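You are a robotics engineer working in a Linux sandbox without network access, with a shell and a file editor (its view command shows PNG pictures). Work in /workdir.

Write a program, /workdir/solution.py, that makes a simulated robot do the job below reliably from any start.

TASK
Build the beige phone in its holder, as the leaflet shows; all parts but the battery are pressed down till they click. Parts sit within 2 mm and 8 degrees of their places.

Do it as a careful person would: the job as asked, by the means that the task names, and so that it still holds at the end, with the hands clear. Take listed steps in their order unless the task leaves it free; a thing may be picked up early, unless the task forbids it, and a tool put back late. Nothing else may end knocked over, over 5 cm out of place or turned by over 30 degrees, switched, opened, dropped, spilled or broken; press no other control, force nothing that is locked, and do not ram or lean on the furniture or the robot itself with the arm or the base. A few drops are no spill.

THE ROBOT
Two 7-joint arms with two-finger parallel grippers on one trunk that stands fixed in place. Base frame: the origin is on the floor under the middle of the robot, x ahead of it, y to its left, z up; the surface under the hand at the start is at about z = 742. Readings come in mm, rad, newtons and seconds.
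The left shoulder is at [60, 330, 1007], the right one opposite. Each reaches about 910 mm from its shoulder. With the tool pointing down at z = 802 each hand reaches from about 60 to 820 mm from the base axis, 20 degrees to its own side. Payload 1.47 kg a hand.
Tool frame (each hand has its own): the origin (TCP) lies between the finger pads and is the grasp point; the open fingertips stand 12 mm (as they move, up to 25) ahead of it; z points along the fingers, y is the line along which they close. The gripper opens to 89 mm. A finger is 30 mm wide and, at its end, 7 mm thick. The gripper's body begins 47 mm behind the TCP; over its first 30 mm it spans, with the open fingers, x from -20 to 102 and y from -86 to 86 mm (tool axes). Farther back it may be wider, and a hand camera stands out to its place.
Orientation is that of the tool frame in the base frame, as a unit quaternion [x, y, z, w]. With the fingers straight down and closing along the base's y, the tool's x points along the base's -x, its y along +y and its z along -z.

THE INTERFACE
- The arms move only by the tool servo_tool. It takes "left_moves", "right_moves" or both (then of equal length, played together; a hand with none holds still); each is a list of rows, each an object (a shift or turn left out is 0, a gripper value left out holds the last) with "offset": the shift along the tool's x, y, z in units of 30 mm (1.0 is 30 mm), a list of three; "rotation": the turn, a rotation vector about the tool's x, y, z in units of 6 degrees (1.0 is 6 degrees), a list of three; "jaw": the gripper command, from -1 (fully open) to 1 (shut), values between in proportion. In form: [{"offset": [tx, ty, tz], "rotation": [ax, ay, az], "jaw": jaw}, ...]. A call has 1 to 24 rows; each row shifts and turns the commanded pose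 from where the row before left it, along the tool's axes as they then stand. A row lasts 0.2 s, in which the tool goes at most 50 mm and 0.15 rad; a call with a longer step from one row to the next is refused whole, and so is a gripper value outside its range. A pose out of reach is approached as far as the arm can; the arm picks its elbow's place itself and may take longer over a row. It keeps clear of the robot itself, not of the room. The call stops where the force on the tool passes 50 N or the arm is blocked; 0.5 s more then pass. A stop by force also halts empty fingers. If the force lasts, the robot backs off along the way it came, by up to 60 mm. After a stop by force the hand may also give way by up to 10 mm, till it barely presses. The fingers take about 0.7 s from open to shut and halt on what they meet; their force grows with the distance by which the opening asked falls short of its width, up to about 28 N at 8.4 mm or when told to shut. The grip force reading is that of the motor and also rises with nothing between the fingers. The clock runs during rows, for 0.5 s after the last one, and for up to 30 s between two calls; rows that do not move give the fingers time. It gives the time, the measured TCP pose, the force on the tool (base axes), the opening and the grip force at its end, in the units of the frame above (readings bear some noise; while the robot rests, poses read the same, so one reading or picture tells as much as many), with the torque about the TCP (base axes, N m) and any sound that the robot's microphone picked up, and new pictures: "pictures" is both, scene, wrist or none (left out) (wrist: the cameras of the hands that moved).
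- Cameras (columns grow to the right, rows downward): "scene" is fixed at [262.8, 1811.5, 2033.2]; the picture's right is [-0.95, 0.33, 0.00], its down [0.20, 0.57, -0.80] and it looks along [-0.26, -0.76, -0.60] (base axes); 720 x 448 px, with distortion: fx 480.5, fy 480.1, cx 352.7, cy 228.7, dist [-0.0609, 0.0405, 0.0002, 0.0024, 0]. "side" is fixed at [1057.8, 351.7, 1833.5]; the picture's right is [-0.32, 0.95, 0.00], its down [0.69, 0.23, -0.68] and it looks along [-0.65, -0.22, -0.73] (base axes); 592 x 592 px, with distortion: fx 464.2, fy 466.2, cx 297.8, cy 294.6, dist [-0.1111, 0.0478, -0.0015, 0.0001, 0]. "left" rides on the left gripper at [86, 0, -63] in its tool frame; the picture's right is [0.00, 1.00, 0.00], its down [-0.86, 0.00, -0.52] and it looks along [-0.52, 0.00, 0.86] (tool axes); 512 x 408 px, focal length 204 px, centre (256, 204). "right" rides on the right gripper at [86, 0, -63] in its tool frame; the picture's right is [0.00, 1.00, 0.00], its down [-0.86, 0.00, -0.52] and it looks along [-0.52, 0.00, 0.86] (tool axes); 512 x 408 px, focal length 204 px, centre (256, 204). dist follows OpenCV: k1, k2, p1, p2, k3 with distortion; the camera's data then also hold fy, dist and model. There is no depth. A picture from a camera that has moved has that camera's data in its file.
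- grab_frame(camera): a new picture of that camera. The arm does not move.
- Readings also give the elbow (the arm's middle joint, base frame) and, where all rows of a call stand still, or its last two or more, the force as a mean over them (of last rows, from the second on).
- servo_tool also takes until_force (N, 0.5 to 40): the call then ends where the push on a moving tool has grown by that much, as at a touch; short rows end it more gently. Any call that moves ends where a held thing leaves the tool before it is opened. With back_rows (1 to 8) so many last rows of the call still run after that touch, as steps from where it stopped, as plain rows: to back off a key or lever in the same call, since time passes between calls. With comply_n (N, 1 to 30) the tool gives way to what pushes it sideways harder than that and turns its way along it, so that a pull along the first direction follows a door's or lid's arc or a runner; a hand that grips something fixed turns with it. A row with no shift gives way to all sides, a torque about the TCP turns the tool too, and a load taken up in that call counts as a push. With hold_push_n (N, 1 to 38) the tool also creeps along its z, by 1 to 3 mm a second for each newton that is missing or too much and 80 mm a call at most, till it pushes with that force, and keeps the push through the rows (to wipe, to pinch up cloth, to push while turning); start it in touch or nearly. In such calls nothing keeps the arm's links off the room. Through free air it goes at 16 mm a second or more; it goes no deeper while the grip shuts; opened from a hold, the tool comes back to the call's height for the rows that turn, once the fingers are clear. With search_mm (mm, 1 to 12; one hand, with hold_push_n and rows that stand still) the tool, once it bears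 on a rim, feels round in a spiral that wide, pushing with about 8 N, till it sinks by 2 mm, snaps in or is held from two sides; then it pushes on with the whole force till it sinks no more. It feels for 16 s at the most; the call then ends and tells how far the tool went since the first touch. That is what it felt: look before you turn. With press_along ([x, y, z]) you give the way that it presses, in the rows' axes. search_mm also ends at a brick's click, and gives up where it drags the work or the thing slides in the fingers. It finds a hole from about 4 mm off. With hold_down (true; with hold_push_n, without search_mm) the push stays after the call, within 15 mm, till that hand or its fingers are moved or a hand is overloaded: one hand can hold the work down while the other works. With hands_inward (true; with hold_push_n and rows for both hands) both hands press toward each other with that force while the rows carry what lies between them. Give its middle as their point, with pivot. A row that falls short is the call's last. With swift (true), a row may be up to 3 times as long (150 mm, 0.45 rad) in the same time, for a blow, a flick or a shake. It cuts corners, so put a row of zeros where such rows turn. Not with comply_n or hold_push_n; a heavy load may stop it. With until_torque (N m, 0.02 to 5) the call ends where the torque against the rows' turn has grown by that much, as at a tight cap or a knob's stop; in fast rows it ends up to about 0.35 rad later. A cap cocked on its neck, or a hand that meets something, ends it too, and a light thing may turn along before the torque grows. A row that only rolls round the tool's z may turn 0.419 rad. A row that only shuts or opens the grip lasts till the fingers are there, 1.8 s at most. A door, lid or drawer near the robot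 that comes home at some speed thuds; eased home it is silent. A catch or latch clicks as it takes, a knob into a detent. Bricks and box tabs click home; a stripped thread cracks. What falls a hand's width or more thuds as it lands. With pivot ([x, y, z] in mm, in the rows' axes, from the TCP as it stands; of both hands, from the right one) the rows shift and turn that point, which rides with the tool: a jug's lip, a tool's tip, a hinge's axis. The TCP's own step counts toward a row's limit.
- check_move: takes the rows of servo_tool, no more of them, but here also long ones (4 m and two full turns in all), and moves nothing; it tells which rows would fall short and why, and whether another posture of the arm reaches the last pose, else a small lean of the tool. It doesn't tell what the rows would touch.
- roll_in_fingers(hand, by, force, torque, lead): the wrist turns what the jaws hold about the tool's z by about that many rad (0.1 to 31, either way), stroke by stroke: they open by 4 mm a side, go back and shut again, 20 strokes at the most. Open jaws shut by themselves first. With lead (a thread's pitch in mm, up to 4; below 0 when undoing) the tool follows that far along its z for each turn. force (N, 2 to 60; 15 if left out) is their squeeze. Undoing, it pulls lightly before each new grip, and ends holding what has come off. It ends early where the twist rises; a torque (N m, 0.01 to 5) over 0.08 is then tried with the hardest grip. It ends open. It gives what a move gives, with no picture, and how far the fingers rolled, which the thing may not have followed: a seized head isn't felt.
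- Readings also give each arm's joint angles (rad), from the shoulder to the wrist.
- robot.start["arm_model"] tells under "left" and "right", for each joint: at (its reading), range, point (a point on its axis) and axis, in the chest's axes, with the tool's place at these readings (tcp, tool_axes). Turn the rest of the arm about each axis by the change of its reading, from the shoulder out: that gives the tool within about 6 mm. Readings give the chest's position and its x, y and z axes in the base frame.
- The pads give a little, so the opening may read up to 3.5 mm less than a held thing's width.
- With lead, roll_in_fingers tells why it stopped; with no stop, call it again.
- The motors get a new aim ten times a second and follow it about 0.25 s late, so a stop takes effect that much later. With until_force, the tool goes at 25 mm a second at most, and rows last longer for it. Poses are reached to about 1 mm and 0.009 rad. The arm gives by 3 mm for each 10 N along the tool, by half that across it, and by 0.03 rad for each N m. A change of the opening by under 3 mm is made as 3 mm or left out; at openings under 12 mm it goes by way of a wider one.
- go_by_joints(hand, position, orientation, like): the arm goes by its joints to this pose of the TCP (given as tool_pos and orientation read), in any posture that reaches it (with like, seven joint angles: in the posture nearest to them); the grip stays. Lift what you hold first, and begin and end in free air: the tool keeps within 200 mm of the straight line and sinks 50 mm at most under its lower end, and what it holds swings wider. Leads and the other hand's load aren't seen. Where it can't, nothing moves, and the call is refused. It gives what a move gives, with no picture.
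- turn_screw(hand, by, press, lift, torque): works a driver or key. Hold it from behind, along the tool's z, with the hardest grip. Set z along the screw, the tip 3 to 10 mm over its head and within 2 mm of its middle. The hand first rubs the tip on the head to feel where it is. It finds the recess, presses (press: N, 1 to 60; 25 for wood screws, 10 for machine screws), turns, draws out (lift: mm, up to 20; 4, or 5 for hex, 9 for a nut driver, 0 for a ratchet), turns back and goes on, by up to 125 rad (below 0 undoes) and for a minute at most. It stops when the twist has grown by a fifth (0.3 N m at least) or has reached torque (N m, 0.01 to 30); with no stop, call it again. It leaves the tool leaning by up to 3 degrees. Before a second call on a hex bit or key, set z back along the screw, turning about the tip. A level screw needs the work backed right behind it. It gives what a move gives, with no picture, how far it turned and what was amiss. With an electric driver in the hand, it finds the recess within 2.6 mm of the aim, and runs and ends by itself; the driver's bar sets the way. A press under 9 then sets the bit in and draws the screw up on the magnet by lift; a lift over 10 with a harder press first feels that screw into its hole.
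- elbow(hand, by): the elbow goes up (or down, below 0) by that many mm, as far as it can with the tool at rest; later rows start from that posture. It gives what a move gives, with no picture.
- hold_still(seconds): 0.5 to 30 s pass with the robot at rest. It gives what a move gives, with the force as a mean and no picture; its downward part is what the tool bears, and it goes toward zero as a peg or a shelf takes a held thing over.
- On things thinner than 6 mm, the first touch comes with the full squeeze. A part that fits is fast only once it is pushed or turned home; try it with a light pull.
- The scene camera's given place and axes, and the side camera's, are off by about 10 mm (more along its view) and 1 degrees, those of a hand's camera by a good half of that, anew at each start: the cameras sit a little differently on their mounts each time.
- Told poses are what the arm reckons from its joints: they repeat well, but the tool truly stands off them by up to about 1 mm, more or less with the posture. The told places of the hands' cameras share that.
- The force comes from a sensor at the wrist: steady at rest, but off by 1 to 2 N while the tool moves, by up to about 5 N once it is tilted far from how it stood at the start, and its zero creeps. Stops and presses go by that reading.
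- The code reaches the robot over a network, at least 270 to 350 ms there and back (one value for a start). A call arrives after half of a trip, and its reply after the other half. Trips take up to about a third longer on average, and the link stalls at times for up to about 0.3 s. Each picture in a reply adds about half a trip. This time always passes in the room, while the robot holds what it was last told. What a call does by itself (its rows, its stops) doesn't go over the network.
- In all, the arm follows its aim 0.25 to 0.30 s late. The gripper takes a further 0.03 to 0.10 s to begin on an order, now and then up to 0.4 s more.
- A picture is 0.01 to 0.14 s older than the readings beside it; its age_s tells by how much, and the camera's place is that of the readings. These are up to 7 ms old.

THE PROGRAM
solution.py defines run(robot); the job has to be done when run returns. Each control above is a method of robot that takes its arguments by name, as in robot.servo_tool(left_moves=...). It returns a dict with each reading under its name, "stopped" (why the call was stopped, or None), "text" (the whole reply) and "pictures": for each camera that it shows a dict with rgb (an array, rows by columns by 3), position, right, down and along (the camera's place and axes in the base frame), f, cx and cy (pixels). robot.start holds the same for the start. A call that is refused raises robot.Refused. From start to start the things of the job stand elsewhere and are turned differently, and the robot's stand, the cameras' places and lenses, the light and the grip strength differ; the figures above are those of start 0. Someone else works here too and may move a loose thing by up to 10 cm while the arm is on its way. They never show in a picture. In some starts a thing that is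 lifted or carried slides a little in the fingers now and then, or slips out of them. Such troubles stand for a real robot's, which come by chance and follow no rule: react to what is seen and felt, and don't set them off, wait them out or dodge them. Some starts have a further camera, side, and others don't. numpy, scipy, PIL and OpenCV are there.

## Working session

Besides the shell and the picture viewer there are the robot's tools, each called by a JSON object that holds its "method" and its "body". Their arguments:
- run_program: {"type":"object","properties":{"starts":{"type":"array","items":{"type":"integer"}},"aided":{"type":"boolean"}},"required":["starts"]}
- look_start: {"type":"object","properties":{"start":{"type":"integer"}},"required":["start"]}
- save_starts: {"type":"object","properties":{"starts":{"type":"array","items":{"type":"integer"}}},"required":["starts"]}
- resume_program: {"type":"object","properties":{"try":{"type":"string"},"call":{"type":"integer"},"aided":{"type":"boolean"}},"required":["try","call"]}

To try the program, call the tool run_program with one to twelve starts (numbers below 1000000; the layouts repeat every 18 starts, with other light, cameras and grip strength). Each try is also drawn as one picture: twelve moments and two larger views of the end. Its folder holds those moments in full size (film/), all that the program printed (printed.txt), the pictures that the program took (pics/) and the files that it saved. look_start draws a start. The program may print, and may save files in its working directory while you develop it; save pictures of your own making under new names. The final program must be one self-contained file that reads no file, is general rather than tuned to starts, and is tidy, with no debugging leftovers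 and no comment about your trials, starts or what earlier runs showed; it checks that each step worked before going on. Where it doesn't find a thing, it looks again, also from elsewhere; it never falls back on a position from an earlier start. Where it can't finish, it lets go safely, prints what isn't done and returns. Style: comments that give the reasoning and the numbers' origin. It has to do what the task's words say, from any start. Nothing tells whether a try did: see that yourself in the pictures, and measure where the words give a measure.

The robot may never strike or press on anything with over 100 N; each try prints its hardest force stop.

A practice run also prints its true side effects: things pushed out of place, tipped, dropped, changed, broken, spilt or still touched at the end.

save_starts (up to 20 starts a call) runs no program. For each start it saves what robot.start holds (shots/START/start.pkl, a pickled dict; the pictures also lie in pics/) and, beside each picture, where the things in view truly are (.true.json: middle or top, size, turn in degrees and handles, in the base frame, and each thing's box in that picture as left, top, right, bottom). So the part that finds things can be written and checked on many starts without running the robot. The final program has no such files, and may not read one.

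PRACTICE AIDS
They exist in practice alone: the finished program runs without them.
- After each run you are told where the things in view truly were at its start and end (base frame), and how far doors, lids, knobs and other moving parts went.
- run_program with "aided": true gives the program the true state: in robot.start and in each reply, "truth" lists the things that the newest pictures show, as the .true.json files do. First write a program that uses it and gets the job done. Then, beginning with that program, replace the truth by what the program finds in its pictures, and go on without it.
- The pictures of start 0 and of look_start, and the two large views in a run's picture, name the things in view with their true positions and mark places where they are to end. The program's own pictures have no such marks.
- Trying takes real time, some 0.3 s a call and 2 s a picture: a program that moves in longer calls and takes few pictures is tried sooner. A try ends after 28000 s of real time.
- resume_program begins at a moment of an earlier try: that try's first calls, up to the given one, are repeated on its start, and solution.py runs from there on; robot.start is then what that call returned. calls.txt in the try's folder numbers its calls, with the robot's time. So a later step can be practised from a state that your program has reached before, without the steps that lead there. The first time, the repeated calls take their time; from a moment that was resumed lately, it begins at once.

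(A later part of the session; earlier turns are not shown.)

```bash
cd /workdir && cat src/h_job.py
```

```text
# ---------------------------------------------------------------------------------------------
# The job
# ---------------------------------------------------------------------------------------------
# Twist of the hand, camera ahead of and beside the phone's middle, and lean: the turns show where the camera sits.
CALIBRATION_VIEWS = [(-120, 45, 40, 0), (-50, 10, -30, 25), (0, 45, 50, 0), (0, 45, -50, 0), (60, 10, 30, 25),
                     (120, 45, -40, 0)]
# Seen from 130 mm, a pixel spans 0.6 mm; at these steps the views overlap by about half.
SURVEY_ROWS, SURVEY_COLUMNS = (-140, -55, 30, 115, 170), (-210, -70, 70, 200)
SURVEY_TRUST = 0.7      # what fits best on the whole bench needs less proof
CHANGE_TRUST = 1.1      # and what has newly turned up on it, hardly any
MOST_STEPS, MOST_MISSES = 20, 8  # for one part; the worst lie takes six steps if all goes well
MOST_PRESS = 33.0       # N; push fits take up to 30, and the robot stops itself at 50
SIDE_STIFFNESS = 2.7    # N for each mm that the arm gives way across the tool


class Job:
    def __init__(self, robot):
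        self.robot = robot
        self.arms = [Arm(robot, side) for side in ('left', 'right')]
        self.parts = leaflet()
        self.unparked, self.busy = set(self.arms), None  # only one arm works at a time
        self.favourite = self.arms[0]  # an arm's errors cancel if it looks, takes and places all by itself
        self.clicks_due = 0  # the clicks of the parts that are fitted
        self.rooms, self.first_shots = {}, []

    # ----- the bench as it is known

    def things(self, *left_out):
        return [(part.prisms, part.pose) for part in self.parts if part.pose is not None and part not in left_out]

    def loose_parts(self):
        return [part for part in self.parts if not part.fitted]

    def room(self, *left_out, leaflet=MAT_BOUNDS[3]):
        """The room among the things; unless told otherwise, the leaflet is taken to stand right behind the mat."""
        things = self.things(*left_out)
        key = (leaflet, *(place.tobytes() for _, place in things))
        if key not in self.rooms:
            self.rooms = {**dict(list(self.rooms.items())[-2:]), key: Room(things, leaflet)}
        return self.rooms[key]

    def room_at(self, part):
        """The room round a part where it lies; the leaflet cannot stand there."""
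        return self.room(part, leaflet=max(MAT_BOUNDS[3], carry(part.pose, part.rough.hull)[:, 1].max() + 12))

    def extra_clicks(self):
        """Above 0 once the part in work has clicked in, and below 0 if a fitted one has popped out."""
        return sum(arm.clicks for arm in self.arms) - self.clicks_due

    def switching(self, arm):
        return 0.0 if arm is self.favourite else 1.0

    # ----- moving

    def park(self, arm):
        side = np.sign(arm.shoulder_in_base[1])
        goal = inverse(arm.origin) @ pose(tool_turn(10 * side), arm.shoulder_in_base + (290, 90 * side, 0))
        arm.follow(self.room().way(arm, goal, FULL_OPENING), FAST, FULL_OPENING)
        self.unparked.discard(arm)
        log('park', arm.side, distance(arm.tool, goal), arm.joints.round())  #D

    def get_ready(self, arm):
        """Brings the arm into its best posture, high over the near side of the bench."""
        heading, span = bearing(-arm.shoulder), np.linalg.norm(arm.shoulder[:2])
        if arm.tool[2, 3] < 120:  # going by the joints, the hand may sink by 50 mm
            arm.follow([shifted(arm.tool, (120 - arm.tool[2, 3]) * UP)], STEADY)
        arm.unwind(pose(tool_turn(heading), 140 * UP - max(span - 470, 0) * towards(heading)))
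        self.check_load(arm)

    def travel(self, arm, goal, opening=None):
        """Takes the hand over the things on the bench to a pose in free air."""
        for other in self.unparked - {arm}:
            self.park(other)
        if arm is not self.busy:
            self.unparked.add(arm)
            self.busy = arm
            self.get_ready(arm)
        room = self.room(*(arm.load or ())[:1])
        for _ in range(3):
            arm.raise_elbow()
            way = room.way(arm, goal, arm.opening if opening is None else opening)
            arm.follow(way, STEADY if arm.load else FAST, opening)
            self.check_load(arm)
            if not arm.is_at(way[-1], 3):  # a joint is at its end; with the elbow back up it may not be
                log('SHORT', arm.side, arm.tool[:3, 3] - way[-1][:3, 3], angle_between(arm.tool, goal), arm.joints)  #D
                arm.raise_elbow()
            if arm.is_at(way[-1], 10):
                if not arm.is_at(goal, 1.5):
                    arm.follow([way[-1], goal], STEADY)
                self.check_load(arm)
                if arm.is_at(goal, 3):
                    return
            log('MISS', arm.side, arm.tool[:3, 3] - goal[:3, 3], angle_between(arm.tool, goal), arm.joints, arm.twist(goal), arm.spare_reach(goal), tool_angles(goal))  #D
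            self.get_ready(arm)
        raise Trouble(f'the {arm.side} arm does not reach its goal')

    def check_load(self, arm):
        if arm.load and arm.opening < arm.load[2] - 3:
            part, held, _ = arm.load
            part.pose, part.trust, arm.load = arm.tool @ held, 0.0, None
            part.pose[2, 3] = BARE_BENCH.at(part.pose[:3, 3])
            raise Trouble(f'the {part.name} slipped out of the fingers')

    # ----- finding the phone

    def find_phone(self):
        """Sets the arms' origins roughly, from the first pictures or else from further ones."""
        shots = [Shot(arm, self.robot.start['pictures'][arm.side]) for arm in self.arms]
        for x in (420, 560, 300, None):
            mat = find_mat(shots)
            if mat is not None:
                score, frame, _ = max((match_frame(shot, mat, 130, range(-180, 180, 4), [1.0]) for shot in shots[-2:]),
                                      key=lambda match: match[0])
                log('phone', score, frame[:3, 3], bearing(frame[:3, 0]))  #D
                if score > 0.4:
                    for arm in self.arms:
                        arm.origin = arm.origin @ frame
                    return
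            for arm in self.arms if x else ():
                goal = pose(tool_turn(0, 20), (x, 170 * np.sign(arm.shoulder[1]), 260))
                arm.follow(arm.sweep_to(goal), FAST)
                shots.append(arm.look())
        raise Trouble('the phone is not in sight')

    def calibrate(self, arm):
        """The camera's told place is several mm off. Views of the frame from all round, and a touch, correct that."""
        for _ in range(3):
            shots = []
            for twist, ahead, aside, lean in CALIBRATION_VIEWS:
                heading = bearing(-arm.shoulder) + twist * np.sign(arm.shoulder_in_base[1])
                camera = ahead * towards(heading) + aside * towards(heading + 90) + 135 * UP
                tool, cost = self.room().view_like(arm, camera, heading, lean)
                if np.isfinite(cost):
                    self.travel(arm, tool, FULL_OPENING)
                shots.append(arm.look())
            before = arm.origin, arm.mount
            # A camera that is 15 mm off along its view shows the frame up to 12 % larger or smaller.
            matches = [match_frame(shot, (0, 0), 30, np.arange(-6, 7, 1.5), np.arange(0.88, 1.13, 0.04))
                       for shot in shots]
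            share = fit_frame(arm, shots, matches)
            log('share', share, [round(float(m[0]), 2) for m in matches])  #D
            if share > 0.5:
                self.feel_height(arm)
                fit_frame(arm, shots)
                arm.white = white_balance(shots)
                return
            arm.origin, arm.mount = before
        raise Trouble(f'the {arm.side} camera does not make out the frame')

    def feel_height(self, arm):
        """Touches the floor of the battery's pocket."""
        tool, cost = self.room().press_pose(arm, np.array([0, -11, RIM + 0.5]), 20)
        if np.isfinite(cost):
            floor = shifted(tool, (POCKET_FLOOR - RIM - 0.5) * UP)
            self.travel(arm, shifted(floor, 14 * UP), 0)
            arm.lower(shifted(floor, -10 * UP))
            arm.feel()
            tips = carry_all(np.array([arm.tool, floor]), finger_points(0, 0))[..., 2].min(1)
            arm.rise(15)
            log('touch', arm.side, tips[0] - tips[1], tool_angles(tool))  #D
            arm.origin = shifted(arm.origin, (tips[0] - tips[1]) * UP)

    # ----- finding parts

    def view_from(self, arm, tool):
        self.travel(arm, tool, FULL_OPENING)
        log_tag('survey')  #D
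        return View(arm.look())

    def look_from(self, cameras):
        """Views from as near as the arms come to these places, each given with the hand's heading and lean."""
        stops = []
        for camera, heading, lean in cameras:
            camera, options = np.array(camera, float), []
            for arm in self.arms:
                tool, cost = self.room().view_like(arm, camera, heading, lean)
                options.append((cost + np.linalg.norm(camera - arm.shoulder) / 300, tool, arm))
            cost, tool, arm = min(options, key=lambda option: option[0])
            if np.isfinite(cost):
                stops.append((arm, tool))
        return [self.view_from(*stop) for stop in sorted(stops, key=lambda stop: stop[0] is not self.busy)]

    def survey(self):
        """Looks over the whole mat. Later surveys repeat the first one's views, and mark what has changed in them."""
        views = []
        for shot in sorted(self.first_shots, key=lambda each: each.arm is not self.busy):
            if np.isfinite(self.room().view_cost(shot.tool[None], 4)):
                views.append(self.view_from(shot.arm, shot.tool))
                views[-1].compare(shot)
        if not views:
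            views = self.look_from(((x, y, 130), 90, 10)
                                   for i, x in enumerate(SURVEY_COLUMNS) for y in SURVEY_ROWS[::(-1) ** i])
            self.first_shots = [view.shot for view in views]
        return views

    def find_parts(self, views):
        """Finds all loose parts in these views, the plainest first."""
        # Until a part is looked for, it is taken to score more than any does.
        waiting = {part: Find(None, 14.0) for part in self.loose_parts()}
        for part in waiting:
            part.pose, part.trust = None, SURVEY_TRUST
        while waiting:
            part = max(waiting, key=lambda each: waiting[each].score * each.area)
            find = waiting.pop(part)
            if find.pose is None:
                find = Search(part, views, self.things()).anywhere()
                if find.score > SURE_SCORE / 2:
                    waiting[part] = find
                else: log_found('missed', part, *find, self.arms[0])  #D
                continue
            part.pose = find.pose
            log_found('survey', part, *find, self.arms[0])  #D
            for other, rival in waiting.items():  # what was found at the same spot has to be looked for again
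                overlap = (part.size.max() + other.size.max()) / 2 + 5
                if rival.pose is not None and distance(find.pose, rival.pose) < overlap:
                    waiting[other] = rival._replace(pose=None)

    def look_closely(self, part):
        """Looks at where the part should be, from two sides. Returns whether it is there, and corrects its pose."""
        for _ in range(2):
            shots, room = [], self.room()
            for _ in range(2):
                tool, cost, arm = min(((*room.close_view(arm, part, shots), arm) for arm in self.arms),
                                      key=lambda option: option[1] + 4 * self.switching(option[2]))
                if not np.isfinite(cost):
                    return False
                self.travel(arm, tool, FULL_OPENING)
                log_tag(part.name)  #D
                shots.append(arm.look())
            search = Search(part, [View(shot) for shot in shots], self.things(part))
            middle = carry(part.pose, part.middle)[:2]
            expected = search.near(part.pose)
            other = search.within(*np.clip([middle - 25, middle + 25], *ChangeSearch.AREA))
            # The battery's label is as grey as the frame, so on it any score above 0 means that it is there.
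            trust = SURE_SCORE if part.press is None and distance(part.pose, part.seat) < 25 else part.trust
            find = search.right_way_round(other if other.score > expected.score + trust / 2 else expected)
            log_found('close', part, *find, arm, f'exp {expected.score:.1f} other {other.score:.1f} mark {getattr(search, "debug", "")}')  #D
            if max(other.score, expected.score + trust) < SURE_SCORE:
                return False
            moved, part.pose = distance(find.pose, part.pose), find.pose
            if moved < 12:
                break
        return True

    def wider_looks(self, part):
        """Ways to seek a lost part, the cheapest first: the kind of search, its views, and the trust in a find."""
        if part.pose is not None:
            x, y = np.clip(part.pose[:2, 3], (-160, -100), (160, 80))
            yield Search, self.look_from(((x + aside, y + ahead, 140), 90, 10) for aside in (-60, 60)
                                         for ahead in np.sign(aside) * np.array([-50, 30, 100])), 0.0
        views = self.survey()
        self.find_parts(views)  # any of the others may have been moved as well
        yield ChangeSearch, views, CHANGE_TRUST
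        yield Search, views, SURVEY_TRUST
        if part.small:  # dark parts on the holder's plate show only aslant
            yield Search, self.look_from(((x, y, 85), 90 * np.sign(y), -15)
                                         for x in (-60, 60) for y in (-130, -30, 30, 130)), SURVEY_TRUST

    def locate(self, part):
        if part.pose is not None and self.look_closely(part):
            return
        for search, views, trust in self.wider_looks(part):
            tried = []
            for find in search(part, views, self.things(part)).candidates():
                if len(tried) < 5 and all(distance(find.pose, other) > 20 for other in tried):
                    log_found('sought ' + search.__name__, part, *find, self.arms[0])  #D
                    tried.append(find.pose)
                    in_vain = sum(distance(find.pose, move.start) < 15 for move in part.failed_moves)
                    part.pose, part.trust = find.pose, trust - SURE_SCORE / 3 * in_vain
                    if self.look_closely(part):
                        return
            part.pose = None
        raise Trouble(f'the {part.name} is not to be found')

    # ----- handling parts

    def plan(self, part, clear_of=None):
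        """The best move of the part: to its place, or else to where it can be gripped anew, or is clear of another."""
        room, near = self.room(part), self.room_at(part)
        upper, patience = part.upper_side(part.pose), 3 * part.detours  # so that it does not go round in circles

        def options(*askews):
            ways = [Grips(part, faces, near, askew) for faces in part.grips for askew in askews
                    if upper[2] < 0 or not faces.underneath]
            return [(grips, arm) for grips in ways for arm in self.arms]

        def best(moves, extra=0.0):
            """After misses chance has a say, so that it does not try the same again and again."""
            move = min(moves, key=lambda one: one.cost + 0.6 * self.switching(one.arm) + part.misses * RANDOM.random())
            return move._replace(cost=move.cost + extra)

        square, move = options(0), NO_MOVE
        if tilt_of(part.pose) < 18 + patience and not clear_of:
            move = best((move_to_place(*option, room) for option in square), part.misses)
        if move.cost > 4 + patience:
            spots = Spots(part, self.arms, room, self.things(part), clear_of)
            by_a_side = part.small and upper[2] < 0  # a quarter turn at a time
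            better = np.rint(towards(np.arange(0, 360, 90))) if by_a_side else [UP]
            detour = best((move_to_mat(*option, spots, side) for option in square for side in better),
                          part.misses + (3 + patience if upper[2] > 0 else 0))
            log('direct', move.cost, 'detour', detour.cost)  #D
            move = best([move, detour])
            if move.cost > 10 + patience:
                spots.away_from = clear_of or part
                others = [shove(part, arm, spots, near) for arm in self.arms]
                awkward = options(-25, 25) + (square if upper[2] < 1 else [])
                others += [move_to_mat(*option, spots, upper) for option in awkward]
                log('others', [round(float(each.cost), 1) for each in others])  #D
                move = best([move, best(others, 9 + patience)])
        return move

    def carry_out(self, part, move):
        self.favourite = move.arm
        log_move(part, move)  #D
        if move.width:
            self.pick_up(part, move)
            self.put_down(move)
        else:
            self.push(part, move)
        part.detours, part.presses = part.detours + (not move.to_place), 0

    def make_room(self, part):
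        """Moves away a loose part that crowds this one. Returns whether it did."""
        gaps = {other: part.gap_to(other) for other in self.loose_parts()
                if other is not part and other.pose is not None}
        for other in sorted(gaps, key=gaps.get):
            if gaps[other] < 18 and self.look_closely(other):
                move = self.plan(other, clear_of=part)
                if move.arm:
                    self.carry_out(other, move)
                    other.detours = 0
                    return True
        return False

    def reach_down(self, part, move):
        """Brings the fingers down beside the part. Returns by how much they miss their aim, in the tool's axes."""
        arm, tool = move.arm, move.start @ move.grip
        above = shifted(tool, (part.size.min() + 8) * UP)
        self.travel(arm, above, move.opening)
        arm.settle(above)
        if arm.lower(tool) > 2 + part.misses / 2:  # if it keeps touching that low, it is the mat that it touches
            arm.rise(15)
            raise Trouble(f'the fingers met something over the {part.name}')
        arm.settle(tool)
        return (inverse(tool) @ arm.tool)[:3, 3]

    def push(self, part, move):
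        arm = move.arm
        self.reach_down(part, move)
        start = arm.tool
        arm.follow([move.goal @ move.grip], SLOW, until_force=2 * TOUCH)
        way = (arm.tool - start)[:3, 3] * (1, 1, 0)
        part.pose, part.trust = shifted(part.pose, way * max(1 - 4 / (np.linalg.norm(way) + 0.1), 0)), 0.0
        arm.follow([shifted(start, 0.9 * way), shifted(start, 0.9 * way + 20 * UP)], SLOW)

    def pick_up(self, part, move):
        arm = move.arm
        miss = self.reach_down(part, move)
        arm.open_to(move.width - SQUEEZE)
        log('  grip', part.name, 'miss', miss, 'width', arm.opening, '/', move.width)  #D
        if not move.width - 2.5 < arm.opening < move.width + 2.5 + angle_between(part.pose, move.start) / 6:
            part.failed_moves.append(move)
            arm.open_to(move.opening)
            arm.rise(15)
            raise Trouble(f'the fingers did not close on the {part.name} as they should')
        arm.load = (part, shifted(inverse(move.grip), -miss * (1, 0, 1)), arm.opening)
        # A part that lies partly under the frame, or under another part, is drawn out before it is lifted.
        points = carry(part.pose, part.fine.points)
        covered = points[self.room_at(part).tight.at(points) > points[:, 2].max() + 1]
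        if len(covered) and points[:, 2].min() < RIM - 5:
            out = towards(bearing(points.mean(0) - covered.mean(0)))
            log('  draw out', out, np.ptp(covered @ out))  #D
            arm.follow([shifted(arm.tool, out * (np.ptp(covered @ out) + 3) + UP)], SLOW, until_force=2 * TOUCH)
        arm.rise(12)
        self.check_load(arm)

    def put_down(self, move):
        arm = move.arm
        part, held, width = arm.load
        aim, depth = move.goal @ inverse(held), 4.0
        if move.to_place:
            # Fingers that bear on a fitted part may prise it out of its clips. They stop 1.3 mm above it,
            # which is more than heights err, and the part drops the rest of the way.
            fingers = carry(aim, finger_points(width, width + RELEASE_ROOM))
            under = self.room(part).easy.at(fingers)
            depth = np.min((fingers[:, 2] - under - 1.3)[under > RIM + 0.5], initial=depth)
            depth = max(depth, (move.goal - part.rest)[2, 3] - MOST_DROP - 1.3)
        self.travel(arm, shifted(aim, 10 * UP))
        arm.settle(shifted(aim, 10 * UP))
        arm.lower(shifted(aim, -depth * UP))
        for _ in range(2 * move.to_place):  # near the end of its reach the arm strays on the way down
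            stray = (arm.tool @ held - move.goal)[:3, 3] * (1, 1, 0)
            if np.linalg.norm(stray) > 1.2:
                log('  stray', stray)  #D
                arm.rise(5)
                aim = shifted(aim, -0.7 * stray)
                arm.settle(shifted(aim, (arm.tool - aim)[2, 3] * UP))
                arm.lower(shifted(aim, -depth * UP))
        self.check_load(arm)
        log('  touch', 'off', (arm.tool @ held)[:3, 3] - part.rest[:3, 3], 'spare', arm.tool[2, 3] - aim[2, 3] + depth, 'depth', depth)  #D
        log_hand(self, 'down', arm, part, arm.tool @ held)  #D
        self.let_go(arm, RELEASE_ROOM if move.to_place else GRIP_ROOM)
        part.trust = SURE_SCORE * move.to_place

    def let_go(self, arm, room):
        part, held, width = arm.load
        part.pose, part.trust, arm.load = part.laid_flat(arm.tool @ held), 0.0, None
        arm.open_to(width + room)
        arm.rise(15)

    def empty_hands(self):
        """Sets down, where it is, whatever a hand still holds."""
        for arm in self.arms:
            if arm.load:
                arm.lower(shifted(arm.tool, -arm.tool[2, 3] * UP))
                self.let_go(arm, RELEASE_ROOM)

    def press_home(self, part):
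        """Presses with the shut fingertips, harder step by step, till it clicks or any push fit would have."""
        room, spot, radius = self.room(part), carry(part.seat, part.press), part.size[:2].min() / 2
        tool, cost, arm = min(((*room.press_pose(arm, spot, radius, 3 * part.presses), arm) for arm in self.arms),
                              key=lambda option: option[1] + 1.5 * self.switching(option[2]))
        part.presses += 1
        if not np.isfinite(cost):
            return
        # One that is seen further off than the pictures err lies on its pocket's rim; a light touch slides it in.
        offset = (part.pose - part.seat)[:3, 3] * (1, 1, 0)
        offset *= np.linalg.norm(offset) > 1.4
        log('  press', part.name, arm.side, 'cost', cost, tool_angles(tool), carry(inverse(tool), spot), f'NUDGE {-offset}' if offset.any() else '')  #D
        self.travel(arm, shifted(tool, offset + 10 * UP), 0)
        arm.settle(shifted(tool, offset + 10 * UP))
        idle, clicks = arm.feel(), arm.clicks
        arm.lower(shifted(tool, offset - 3 * UP))
        force, pushed = arm.feel() - idle, np.zeros(3)
        log('     ', arm.tool[:3, 3] - tool[:3, 3], force)  #D
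        # The arm is a spring of about 1.2 N/mm. A tool that sinks 4 mm past the seat has missed the part.
        while arm.clicks == clicks and force[2] < MOST_PRESS and arm.tool[2, 3] > tool[2, 3] - 4 and pushed[2] > -45:
            if offset.any() and force[2] > 1.5:
                force, offset = arm.feel(-1.2 * offset) - idle, 0 * offset  # a fifth more, as the arm gives
                log('      slid', arm.tool[:3, 3] - tool[:3, 3], force)  #D
            # It gives way aslant under the push, and the side force that comes of that would jam the part.
            shift = force * (1, 1, 0) / SIDE_STIFFNESS - 2.2 * UP
            force, pushed = arm.feel(shift) - idle, pushed + shift
            log('     ', arm.tool[:3, 3] - tool[:3, 3], force)  #D
        arm.feel(-pushed)
        arm.rise(12)

    def mend(self, part):
        """Finds the fitted part that has popped out: those next to the part in work are pressed till one clicks."""
        suspects = [other for other in self.parts if other.fitted and other.press]
        for other in sorted(suspects, key=lambda each: part.gap_to(each, (part.seat, each.seat)))[:6]:
            spot = carry(other.seat, other.press)
            if self.extra_clicks() >= 0 or self.room(other, part).tight.at(spot) > spot[2]:
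                continue
            log('MEND', other.name)  #D
            if self.room(other).easy.at(spot) > spot[2] and self.look_closely(part):
                move = self.plan(part, clear_of=other)
                if move.arm:
                    self.carry_out(part, move)
            other.trust, other.presses = SURE_SCORE, 0
            if not (self.look_closely(other) and other.lies_in_place()):
                other.fitted = False
                break
            self.press_home(other)
            other.pose = other.seat
        self.clicks_due += min(self.extra_clicks(), 0)

    def work_on(self, part):
        """Takes a fresh look at the part, and then the one step that brings it nearer to being fitted."""
        if part.pose is not None and not part.steps:
            self.favourite = self.plan(part).arm or self.favourite
        part.steps += 1
        log_state(self, part)  #D
        self.locate(part)
        if part.lies_in_place() and part.presses < 2:  # after two presses in vain it is put in anew
            if part.press:
                self.press_home(part)
            if self.extra_clicks() >= bool(part.press):
                part.pose, part.fitted = part.seat, True
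                self.clicks_due += self.extra_clicks()
                log_hand(self, 'FITTED', self.busy, part, part.pose)  #D
            return
        move = self.plan(part)
        if move.cost > 12 + 3 * part.detours and self.make_room(part):
            return
        if move.arm is None:
            raise Trouble(f'there is no way to grip the {part.name}')
        self.carry_out(part, move)

    def build(self):
        """Fits the parts in the leaflet's order; none is put in before all earlier ones are."""
        while self.loose_parts():
            part = self.loose_parts()[0]
            if part.steps >= MOST_STEPS:
                raise Trouble(f'the {part.name} does not go in')
            try:
                if self.extra_clicks() < 0:
                    self.mend(part)
                else:
                    self.work_on(part)
            except Trouble:
                log('TROUBLE', sys.exc_info()[1])  #D
                self.empty_hands()
                part.trust = 0.0
                part.misses += 1 if part.pose is not None else 3
                if part.misses > MOST_MISSES:
                    raise

    def do(self):
        self.find_phone()
        for arm in self.arms:
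            self.calibrate(arm)
        self.find_parts(self.survey())
        self.build()

    def stand_back(self):
        self.empty_hands()
        for arm in list(self.unparked):
            self.park(arm)


def run(robot):
    job = Job(robot)
    log_job(job)  #D
    try:
        job.do()
    except (Trouble, robot.Refused) as trouble:
        print(f'Stopped because {trouble}. Not fitted:', ', '.join(part.name for part in job.loose_parts()))
    finally:
        job.stand_back()
```

```bash
cd /workdir && cat src/a_geom.py src/b_arm.py
```

```text
"""Builds the beige phone in its holder, in the order that the leaflet shows.

1. The hands' cameras find the phone's frame, and each arm calibrates itself on the frame's pockets.
2. A survey of the mat finds the loose parts by fitting a model of each to the pictures.
3. Each part in turn is looked at closely, gripped, set into its place and looked at again, and then pressed
   with the shut fingertips till it clicks. The battery is only laid in. A part that cannot be taken straight to
   its place (it lies tilted, turned over, crowded or far off) is first laid or pushed to where it can.

Every step begins with a fresh look, so a part that has slipped or been moved is simply found and taken again.
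"""
from collections import namedtuple

import cv2
import numpy as np
from scipy.optimize import least_squares
from scipy.spatial.transform import Rotation

# ---------------------------------------------------------------------------------------------
# Geometry. Lengths are mm and angles degrees. A pose is a 4 x 4 matrix.
# All work is done in the phone's axes: x to the right and y to the cameras' end as the leaflet
# draws it, z up, and the origin on the mat under the middle of the phone.
# ---------------------------------------------------------------------------------------------
UP = np.array([0.0, 0.0, 1.0])


def turn(axes, *angles):
    """The rotation by these angles about these (moving) axes."""
    angles = np.stack(np.broadcast_arrays(*angles), -1)
    rotations = Rotation.from_euler(axes.upper(), angles.reshape(-1, len(axes)), degrees=True)
    return rotations.as_matrix().reshape(*angles.shape[:-1], 3, 3)


def pose(rotation=None, position=(0, 0, 0)):
    matrix = np.eye(4)
    matrix[:3, :3] = np.eye(3) if rotation is None else rotation
    matrix[:3, 3] = position
    return matrix


def carry(matrix, points):
    """Points of a pose's own frame in the frame that the pose is given in."""
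    return np.asarray(points, float) @ matrix[:3, :3].T + matrix[:3, 3]


def inverse(matrix):
    return pose(matrix[:3, :3].T, -matrix[:3, :3].T @ matrix[:3, 3])


def poses_of(rotations, positions):
    """A stack of poses; the rotations and the positions are broadcast against each other."""
    shape = np.broadcast_shapes(np.shape(rotations)[:-2], np.shape(positions)[:-1])
    stack = np.tile(np.eye(4), (*shape, 1, 1))
    stack[..., :3, :3], stack[..., :3, 3] = rotations, positions
    return stack.reshape(-1, 4, 4)


def carry_all(poses, points):
    """`carry` for a stack of poses: the result runs over poses, points and coordinates."""
    return (poses[:, :3, :3] @ np.transpose(points) + poses[:, :3, 3:]).transpose(0, 2, 1)


def shifted(matrix, by):
    matrix = matrix.copy()
    matrix[..., :3, 3] += by
    return matrix


def wrap(angle, period=360.0):
    return (angle + period / 2) % period - period / 2


def bearing(vector):
    return np.degrees(np.arctan2(vector[..., 1], vector[..., 0]))


def towards(angle):
    return np.stack([np.cos(np.radians(angle)), np.sin(np.radians(angle)), 0.0 * angle], -1)


def distance(a, b):
    return np.linalg.norm(a[..., :3, 3] - b[..., :3, 3], axis=-1)


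def combinations(*ranges):
    """Every combination of these values, as one flat array for each range."""
    return [grid.ravel() for grid in np.meshgrid(*ranges, indexing='ij')]


def angle_between(a, b):
    """The angle of the rotation from one pose to another."""
    return np.degrees(Rotation.from_matrix(a[:3, :3].T @ b[:3, :3]).magnitude())


def tilt_of(matrix):
    return np.degrees(np.arccos(np.clip(matrix[..., 2, 2], -1, 1)))


def tool_turn(heading, lean=0.0, roll=0.0):
    """Fingers down, the camera's side of the hand toward `heading`. A positive lean raises that side."""
    return turn('zyx', heading, -lean, 180 + roll)


def tool_angles(matrix):
    """The heading, lean and roll that `tool_turn` takes."""
    lean, roll = np.arcsin(np.clip(matrix[..., 2, 0], -1, 1)), np.arctan2(-matrix[..., 2, 1], -matrix[..., 2, 2])
    return np.array([bearing(matrix[..., :3, 0]), np.degrees(lean), np.degrees(roll)])


# The hand, from the robot's description.
FULL_OPENING = 88.8
FINGER_HALF_WIDTH = 15.0
FINGER_THICKNESS = 7.0


def tip_depth(opening):
    """How far the fingertips stand ahead of the TCP. They swing on a 55 mm link: 12 mm open, 25 at most."""
    return np.sqrt(55.0 ** 2 - (35.5 - (FULL_OPENING - opening) / 2) ** 2) - 29.8


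def told_camera(picture):
    axes = Rotation.from_matrix(np.array([picture['right'], picture['down'], picture['along']]).T)
    return pose(axes.as_matrix(), picture['position'])


class Shot:
    """A picture of a hand's camera, taken at rest, and the pose that the tool had."""

    def __init__(self, arm, picture):
        self.arm, self.opening = arm, arm.opening
        self.rgb = np.asarray(picture['rgb'])[..., :3]
        self.focal = float(picture['f'])
        self.centre = np.array([picture['cx'], picture['cy']], np.float32) - 0.5
        # The camera's told axes have one digit more than the tool's reading.
        self.tool_in_base = pose(told_camera(picture)[:3, :3] @ arm.told_mount[:3, :3].T, arm.tool_in_base[:3, 3])

    @property
    def tool(self):
        return inverse(self.arm.origin) @ self.tool_in_base

    @property
    def camera(self):
        return self.tool @ self.arm.mount

    def pixels(self, points, camera=None):
        camera = self.camera if camera is None else camera
        local = (points - camera[:3, 3]) @ camera[:3, :3]
        return self.centre + self.focal * local[..., :2] / np.maximum(local[..., 2:], 1.0)

    def rays(self, pixels):
        """The pixels' rays in the camera's axes, 1 mm deep."""
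        local = (np.asarray(pixels, float) - self.centre) / self.focal
        return np.concatenate([local, np.ones_like(local[..., :1])], -1)

    def on_level(self, pixels, level, camera=None):
        """Where the rays of these pixels meet a level plane."""
        camera = self.camera if camera is None else camera
        rays = self.rays(pixels) @ camera[:3, :3].T
        return camera[:3, 3] + rays * (level - camera[2, 3]) / np.minimum(rays[..., 2:], -1e-3)


def sample(image, pixels, way=cv2.INTER_LINEAR):
    """The image's values at these pixels; 0 outside."""
    count = pixels.size // 2
    rows = np.zeros((count // 1024 + 1, 1024, 2), np.float32)  # OpenCV wants them as a picture
    rows.reshape(-1, 2)[:count] = pixels.reshape(-1, 2)
    values = cv2.remap(image, rows, None, way, borderMode=cv2.BORDER_CONSTANT)
    return values.reshape(-1, *image.shape[2:])[:count].reshape(pixels.shape[:-1] + image.shape[2:])


def level_grid(centre, half, step, level):
    """A square grid of points on a level plane; rows run along y and columns along x."""
    ticks = np.arange(-half, half + step / 2, step)
    x, y = np.meshgrid(centre[0] + ticks, centre[1] + ticks)
    return np.stack([x, y, np.full_like(x, level)], -1)


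# ---------------------------------------------------------------------------------------------
# One arm
# ---------------------------------------------------------------------------------------------
TABLE_HEIGHT = 742.0             # the task's figure; calibration refines it
WRIST_BEHIND_TCP = 247.0         # from the arm model: the sixth joint lies this far behind the TCP,
WRIST_OFFSET = 76.0              # and this far off the tool's axis
UPPER_ARM, FOREARM = 297.0, 351.0
STRETCH = 636.0                  # 12 mm short of the straight arm, where the elbow would lock
MOST_TWIST = 145.0               # the seventh joint goes to 175; the elbow's place may add the rest
ROWS_PER_CALL = 24
ROW_SHIFT, ROW_TURN = 30.0, 6.0  # the rows' units
TURN_STEP = 7.5                  # a row may turn by 8.6 degrees
FAST, STEADY, SLOW = 40.0, 20.0, 5.0  # mm a row: empty, with a part, and close to things
TOUCH = 4.0                      # N; the force reads up to 2 N off while the tool moves


class Trouble(Exception):
    """A step did not go as it should."""


class Arm:
    """Moves one hand and keeps its latest readings."""

    def __init__(self, robot, side):
        self.robot, self.side = robot, side
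        model = robot.start['arm_model'][side]
        chest = pose(np.array(robot.start['chest axes']).T, robot.start['chest position'])
        self.shoulder_in_base = carry(chest, model['point'][0])
        self.shoulder_sense = np.sign(model['axis'][0][2])  # the two arms mirror each other
        self.wrist_sense = -np.sign(np.dot(model['axis'][6], model['tool_axes'][2]))
        self.clicks = 0   # how many more parts were heard to snap in than to pop out
        self.load = None  # while it holds a part: the part, its pose in the tool, and the fingers' opening
        self.note(robot.start)
        self.told_mount = inverse(self.tool_in_base) @ told_camera(robot.start['pictures'][side])
        # Calibration finds these three for each arm, so that each arm's errors cancel in its own work.
        self.origin = pose(position=TABLE_HEIGHT * UP)  # the phone's axes in the base frame
        self.mount = self.told_mount                    # the camera's pose in the tool
        self.white = np.ones(3, np.float32)             # the factors that take out the camera's colour cast

    @property
    def tool(self):
        return inverse(self.origin) @ self.tool_in_base

    @property
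    def shoulder(self):
        return carry(inverse(self.origin), self.shoulder_in_base)

    def note(self, reply):
        side = self.side
        self.tool_in_base = pose(Rotation.from_quat(reply[side + '_orientation']).as_matrix(),
                                 reply[side + '_tool_pos'])
        self.opening = reply[side + '_gripper_width']
        self.joints = np.degrees(reply[side + '_joint angles'])
        heard = str(reply.get('heard'))
        self.clicks += heard.count('snap') - heard.count('pop')
        log_reply(self, reply)  #D
        return reply

    def servo(self, rows, **options):
        return self.note(self.robot.servo_tool(**{self.side + '_moves': rows}, **options))

    def look(self):
        """A picture at rest; pictures lag the readings, so the arm stands still first."""
        picture = self.servo([{}], pictures='wrist')['pictures'][self.side]
        shot = Shot(self, picture)
        log_shot(shot, picture)  #D
        return shot

    def feel(self, shift=(0, 0, 0)):
        """Shifts the tool a little and returns the mean force on it once it stands."""
        row = {'offset': (np.dot(shift, self.tool[:3, :3]) / ROW_SHIFT).tolist()}
        reply = self.servo([row, {}, {}, {}])
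        return np.dot(reply.get(self.side + '_mean force', reply[self.side + '_force']), self.origin[:3, :3])

    def open_to(self, opening):
        self.servo([{'jaw': jaw_for(opening)}])

    def flanges(self, tools):
        """The sixth joint's foot on the tool's axis, from the shoulder."""
        return tools[..., :3, 3] - WRIST_BEHIND_TCP * tools[..., :3, 2] - self.shoulder

    def spare_reach(self, tools):
        """By how much the arm could stretch further at these poses."""
        flange, axis = self.flanges(tools), tools[..., :3, 2]
        along = (flange * axis).sum(-1)
        return STRETCH - np.hypot(np.linalg.norm(flange - along[..., None] * axis, axis=-1) - WRIST_OFFSET, along)

    def twist(self, tools):
        """Roughly the seventh joint's angle: 0 with the camera's side away from the shoulder."""
        return wrap(bearing(tools[..., :3, 0]) - bearing(self.flanges(tools)))

    def strain(self, tools):
        """How awkward these poses are: 0 for easy ones, infinite for those that it cannot take."""
        flange, spare, twist = self.flanges(tools), self.spare_reach(tools), np.abs(self.twist(tools))
        span = np.maximum(STRETCH - spare, 100)
        # With the elbow up, the forearm's axis dips by this angle; it is set 13 degrees to the forearm's line.
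        dip = (np.arccos(np.minimum((span ** 2 + FOREARM ** 2 - UPPER_ARM ** 2) / (2 * span * FOREARM), 1))
               - np.arctan2(flange[..., 2], span) + np.radians(13))
        # The wrist flips over where the tool leans out as far as the forearm does.
        outward, axis = towards(bearing(flange)), tools[..., :3, 2]
        bend = -(axis * outward).sum(-1) * np.sin(dip) - axis[..., 2] * np.cos(dip)
        cost = ((np.maximum(twist - 100, 0) / 30) ** 2 + (np.maximum(0.25 - bend, 0) / 0.15) ** 2
                + (np.maximum(260 - span, 0) / 40) ** 2 + np.maximum(15 - spare, 0) / 30)
        return np.where((spare >= 0) & (twist <= MOST_TWIST), cost, np.inf)

    def rows_through(self, goals, step):
        rows, here = [], self.tool
        for goal in goals:
            move = inverse(here) @ goal
            spin = Rotation.from_matrix(move[:3, :3]).as_rotvec(degrees=True)
            count = max(1, int(np.ceil(max(distance(here, goal) / step, np.linalg.norm(spin) / TURN_STEP))))
            for i in range(count):
                shift = Rotation.from_rotvec(-spin * i / count, degrees=True).apply(move[:3, 3]) / count
                rows.append({'offset': (shift / ROW_SHIFT).tolist(), 'rotation': (spin / count / ROW_TURN).tolist()})
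            here = goal
        return rows

    def follow(self, goals, step, opening=None, **options):
        """Goes through these poses along straight lines. Returns whether something stopped it."""
        rows = self.rows_through(goals, step)
        if opening is not None:
            rows[0]['jaw'] = jaw_for(opening)
        return any(self.servo(rows[first:first + ROWS_PER_CALL], **options)['stopped']
                   for first in range(0, len(rows), ROWS_PER_CALL))

    def is_at(self, goal, within):
        return distance(self.tool, goal) < within and angle_between(self.tool, goal) < within

    def settle(self, goal):
        """Takes out what is left after a move; poses are reached to about 1 mm."""
        for _ in range(2):
            if not self.is_at(goal, 0.7):
                self.follow([goal], SLOW)

    def lower(self, goal):
        """Goes to the goal unless it touches something first. Returns how far above the goal it ended."""
        self.follow([goal], SLOW / 2, until_force=TOUCH)
        return self.tool[2, 3] - goal[2, 3]

    def rise(self, height):
        self.follow([shifted(self.tool, height * UP)], SLOW)

    def sweep_to(self, goal):
        """Poses along the straight line to the goal that turn the way round that the wrist can."""
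        here = self.tool
        start = tool_angles(here)
        change = wrap(tool_angles(goal) - start)
        wrist = self.wrist_sense * self.joints[6]
        twist = wrist + wrap(self.twist(here) - wrist)
        change[0] = self.twist(goal) - twist + wrap(bearing(self.flanges(goal)) - bearing(self.flanges(here)))
        count = int(np.ceil(max(distance(here, goal) / (FAST - 1), np.abs(change).sum() / (TURN_STEP - 0.1), 1)))
        shares = np.linspace(0, 1, count + 1)[:, None]
        angles = start + shares * change
        # A hand that turns while it leans far passes through the forearm's line, where the wrist flips over.
        turned = 2 * np.abs(angles[:, :1] - angles[[0, -1], 0])
        angles[:, 1] = np.minimum(angles[:, 1], np.maximum((angles[[0, -1], 1] - turned).max(1), 20))
        return poses_of(tool_turn(*angles.T), here[:3, 3] + shares * (goal - here)[:3, 3])

    def raise_elbow(self):
        """The elbow drifts aside as the hand turns, which uses up the range of the first and the last joint."""
        if abs(self.joints[2]) > 40 and self.joints[1] > 0:
            before = self.joints  #D
            try:
                self.note(self.robot.elbow(hand=self.side, by=150))
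            except self.robot.Refused:
                pass  # it is as high as it goes
            log('elbow', self.side, before.round(), self.joints.round())  #D

    def unwind(self, goal):
        """Goes by the joints to this pose, with the elbow up and the wrist straight, if there is a way."""
        goal = self.origin @ goal
        like = [self.shoulder_sense * bearing(goal[:3, 3] - self.shoulder_in_base), 20, 0, 110, 0, 55, 0]
        try:
            self.note(self.robot.go_by_joints(hand=self.side, position=goal[:3, 3].tolist(),
                                              orientation=Rotation.from_matrix(goal[:3, :3]).as_quat().tolist(),
                                              like=np.radians(like).tolist()))
        except self.robot.Refused:
            log('refused')  #D
            pass  # the straight moves that follow may still get there
        log('unwind', self.side, self.joints.round())  #D


def jaw_for(opening):
    return float(np.clip(1 - 2 * opening / FULL_OPENING, -1, 1))
```

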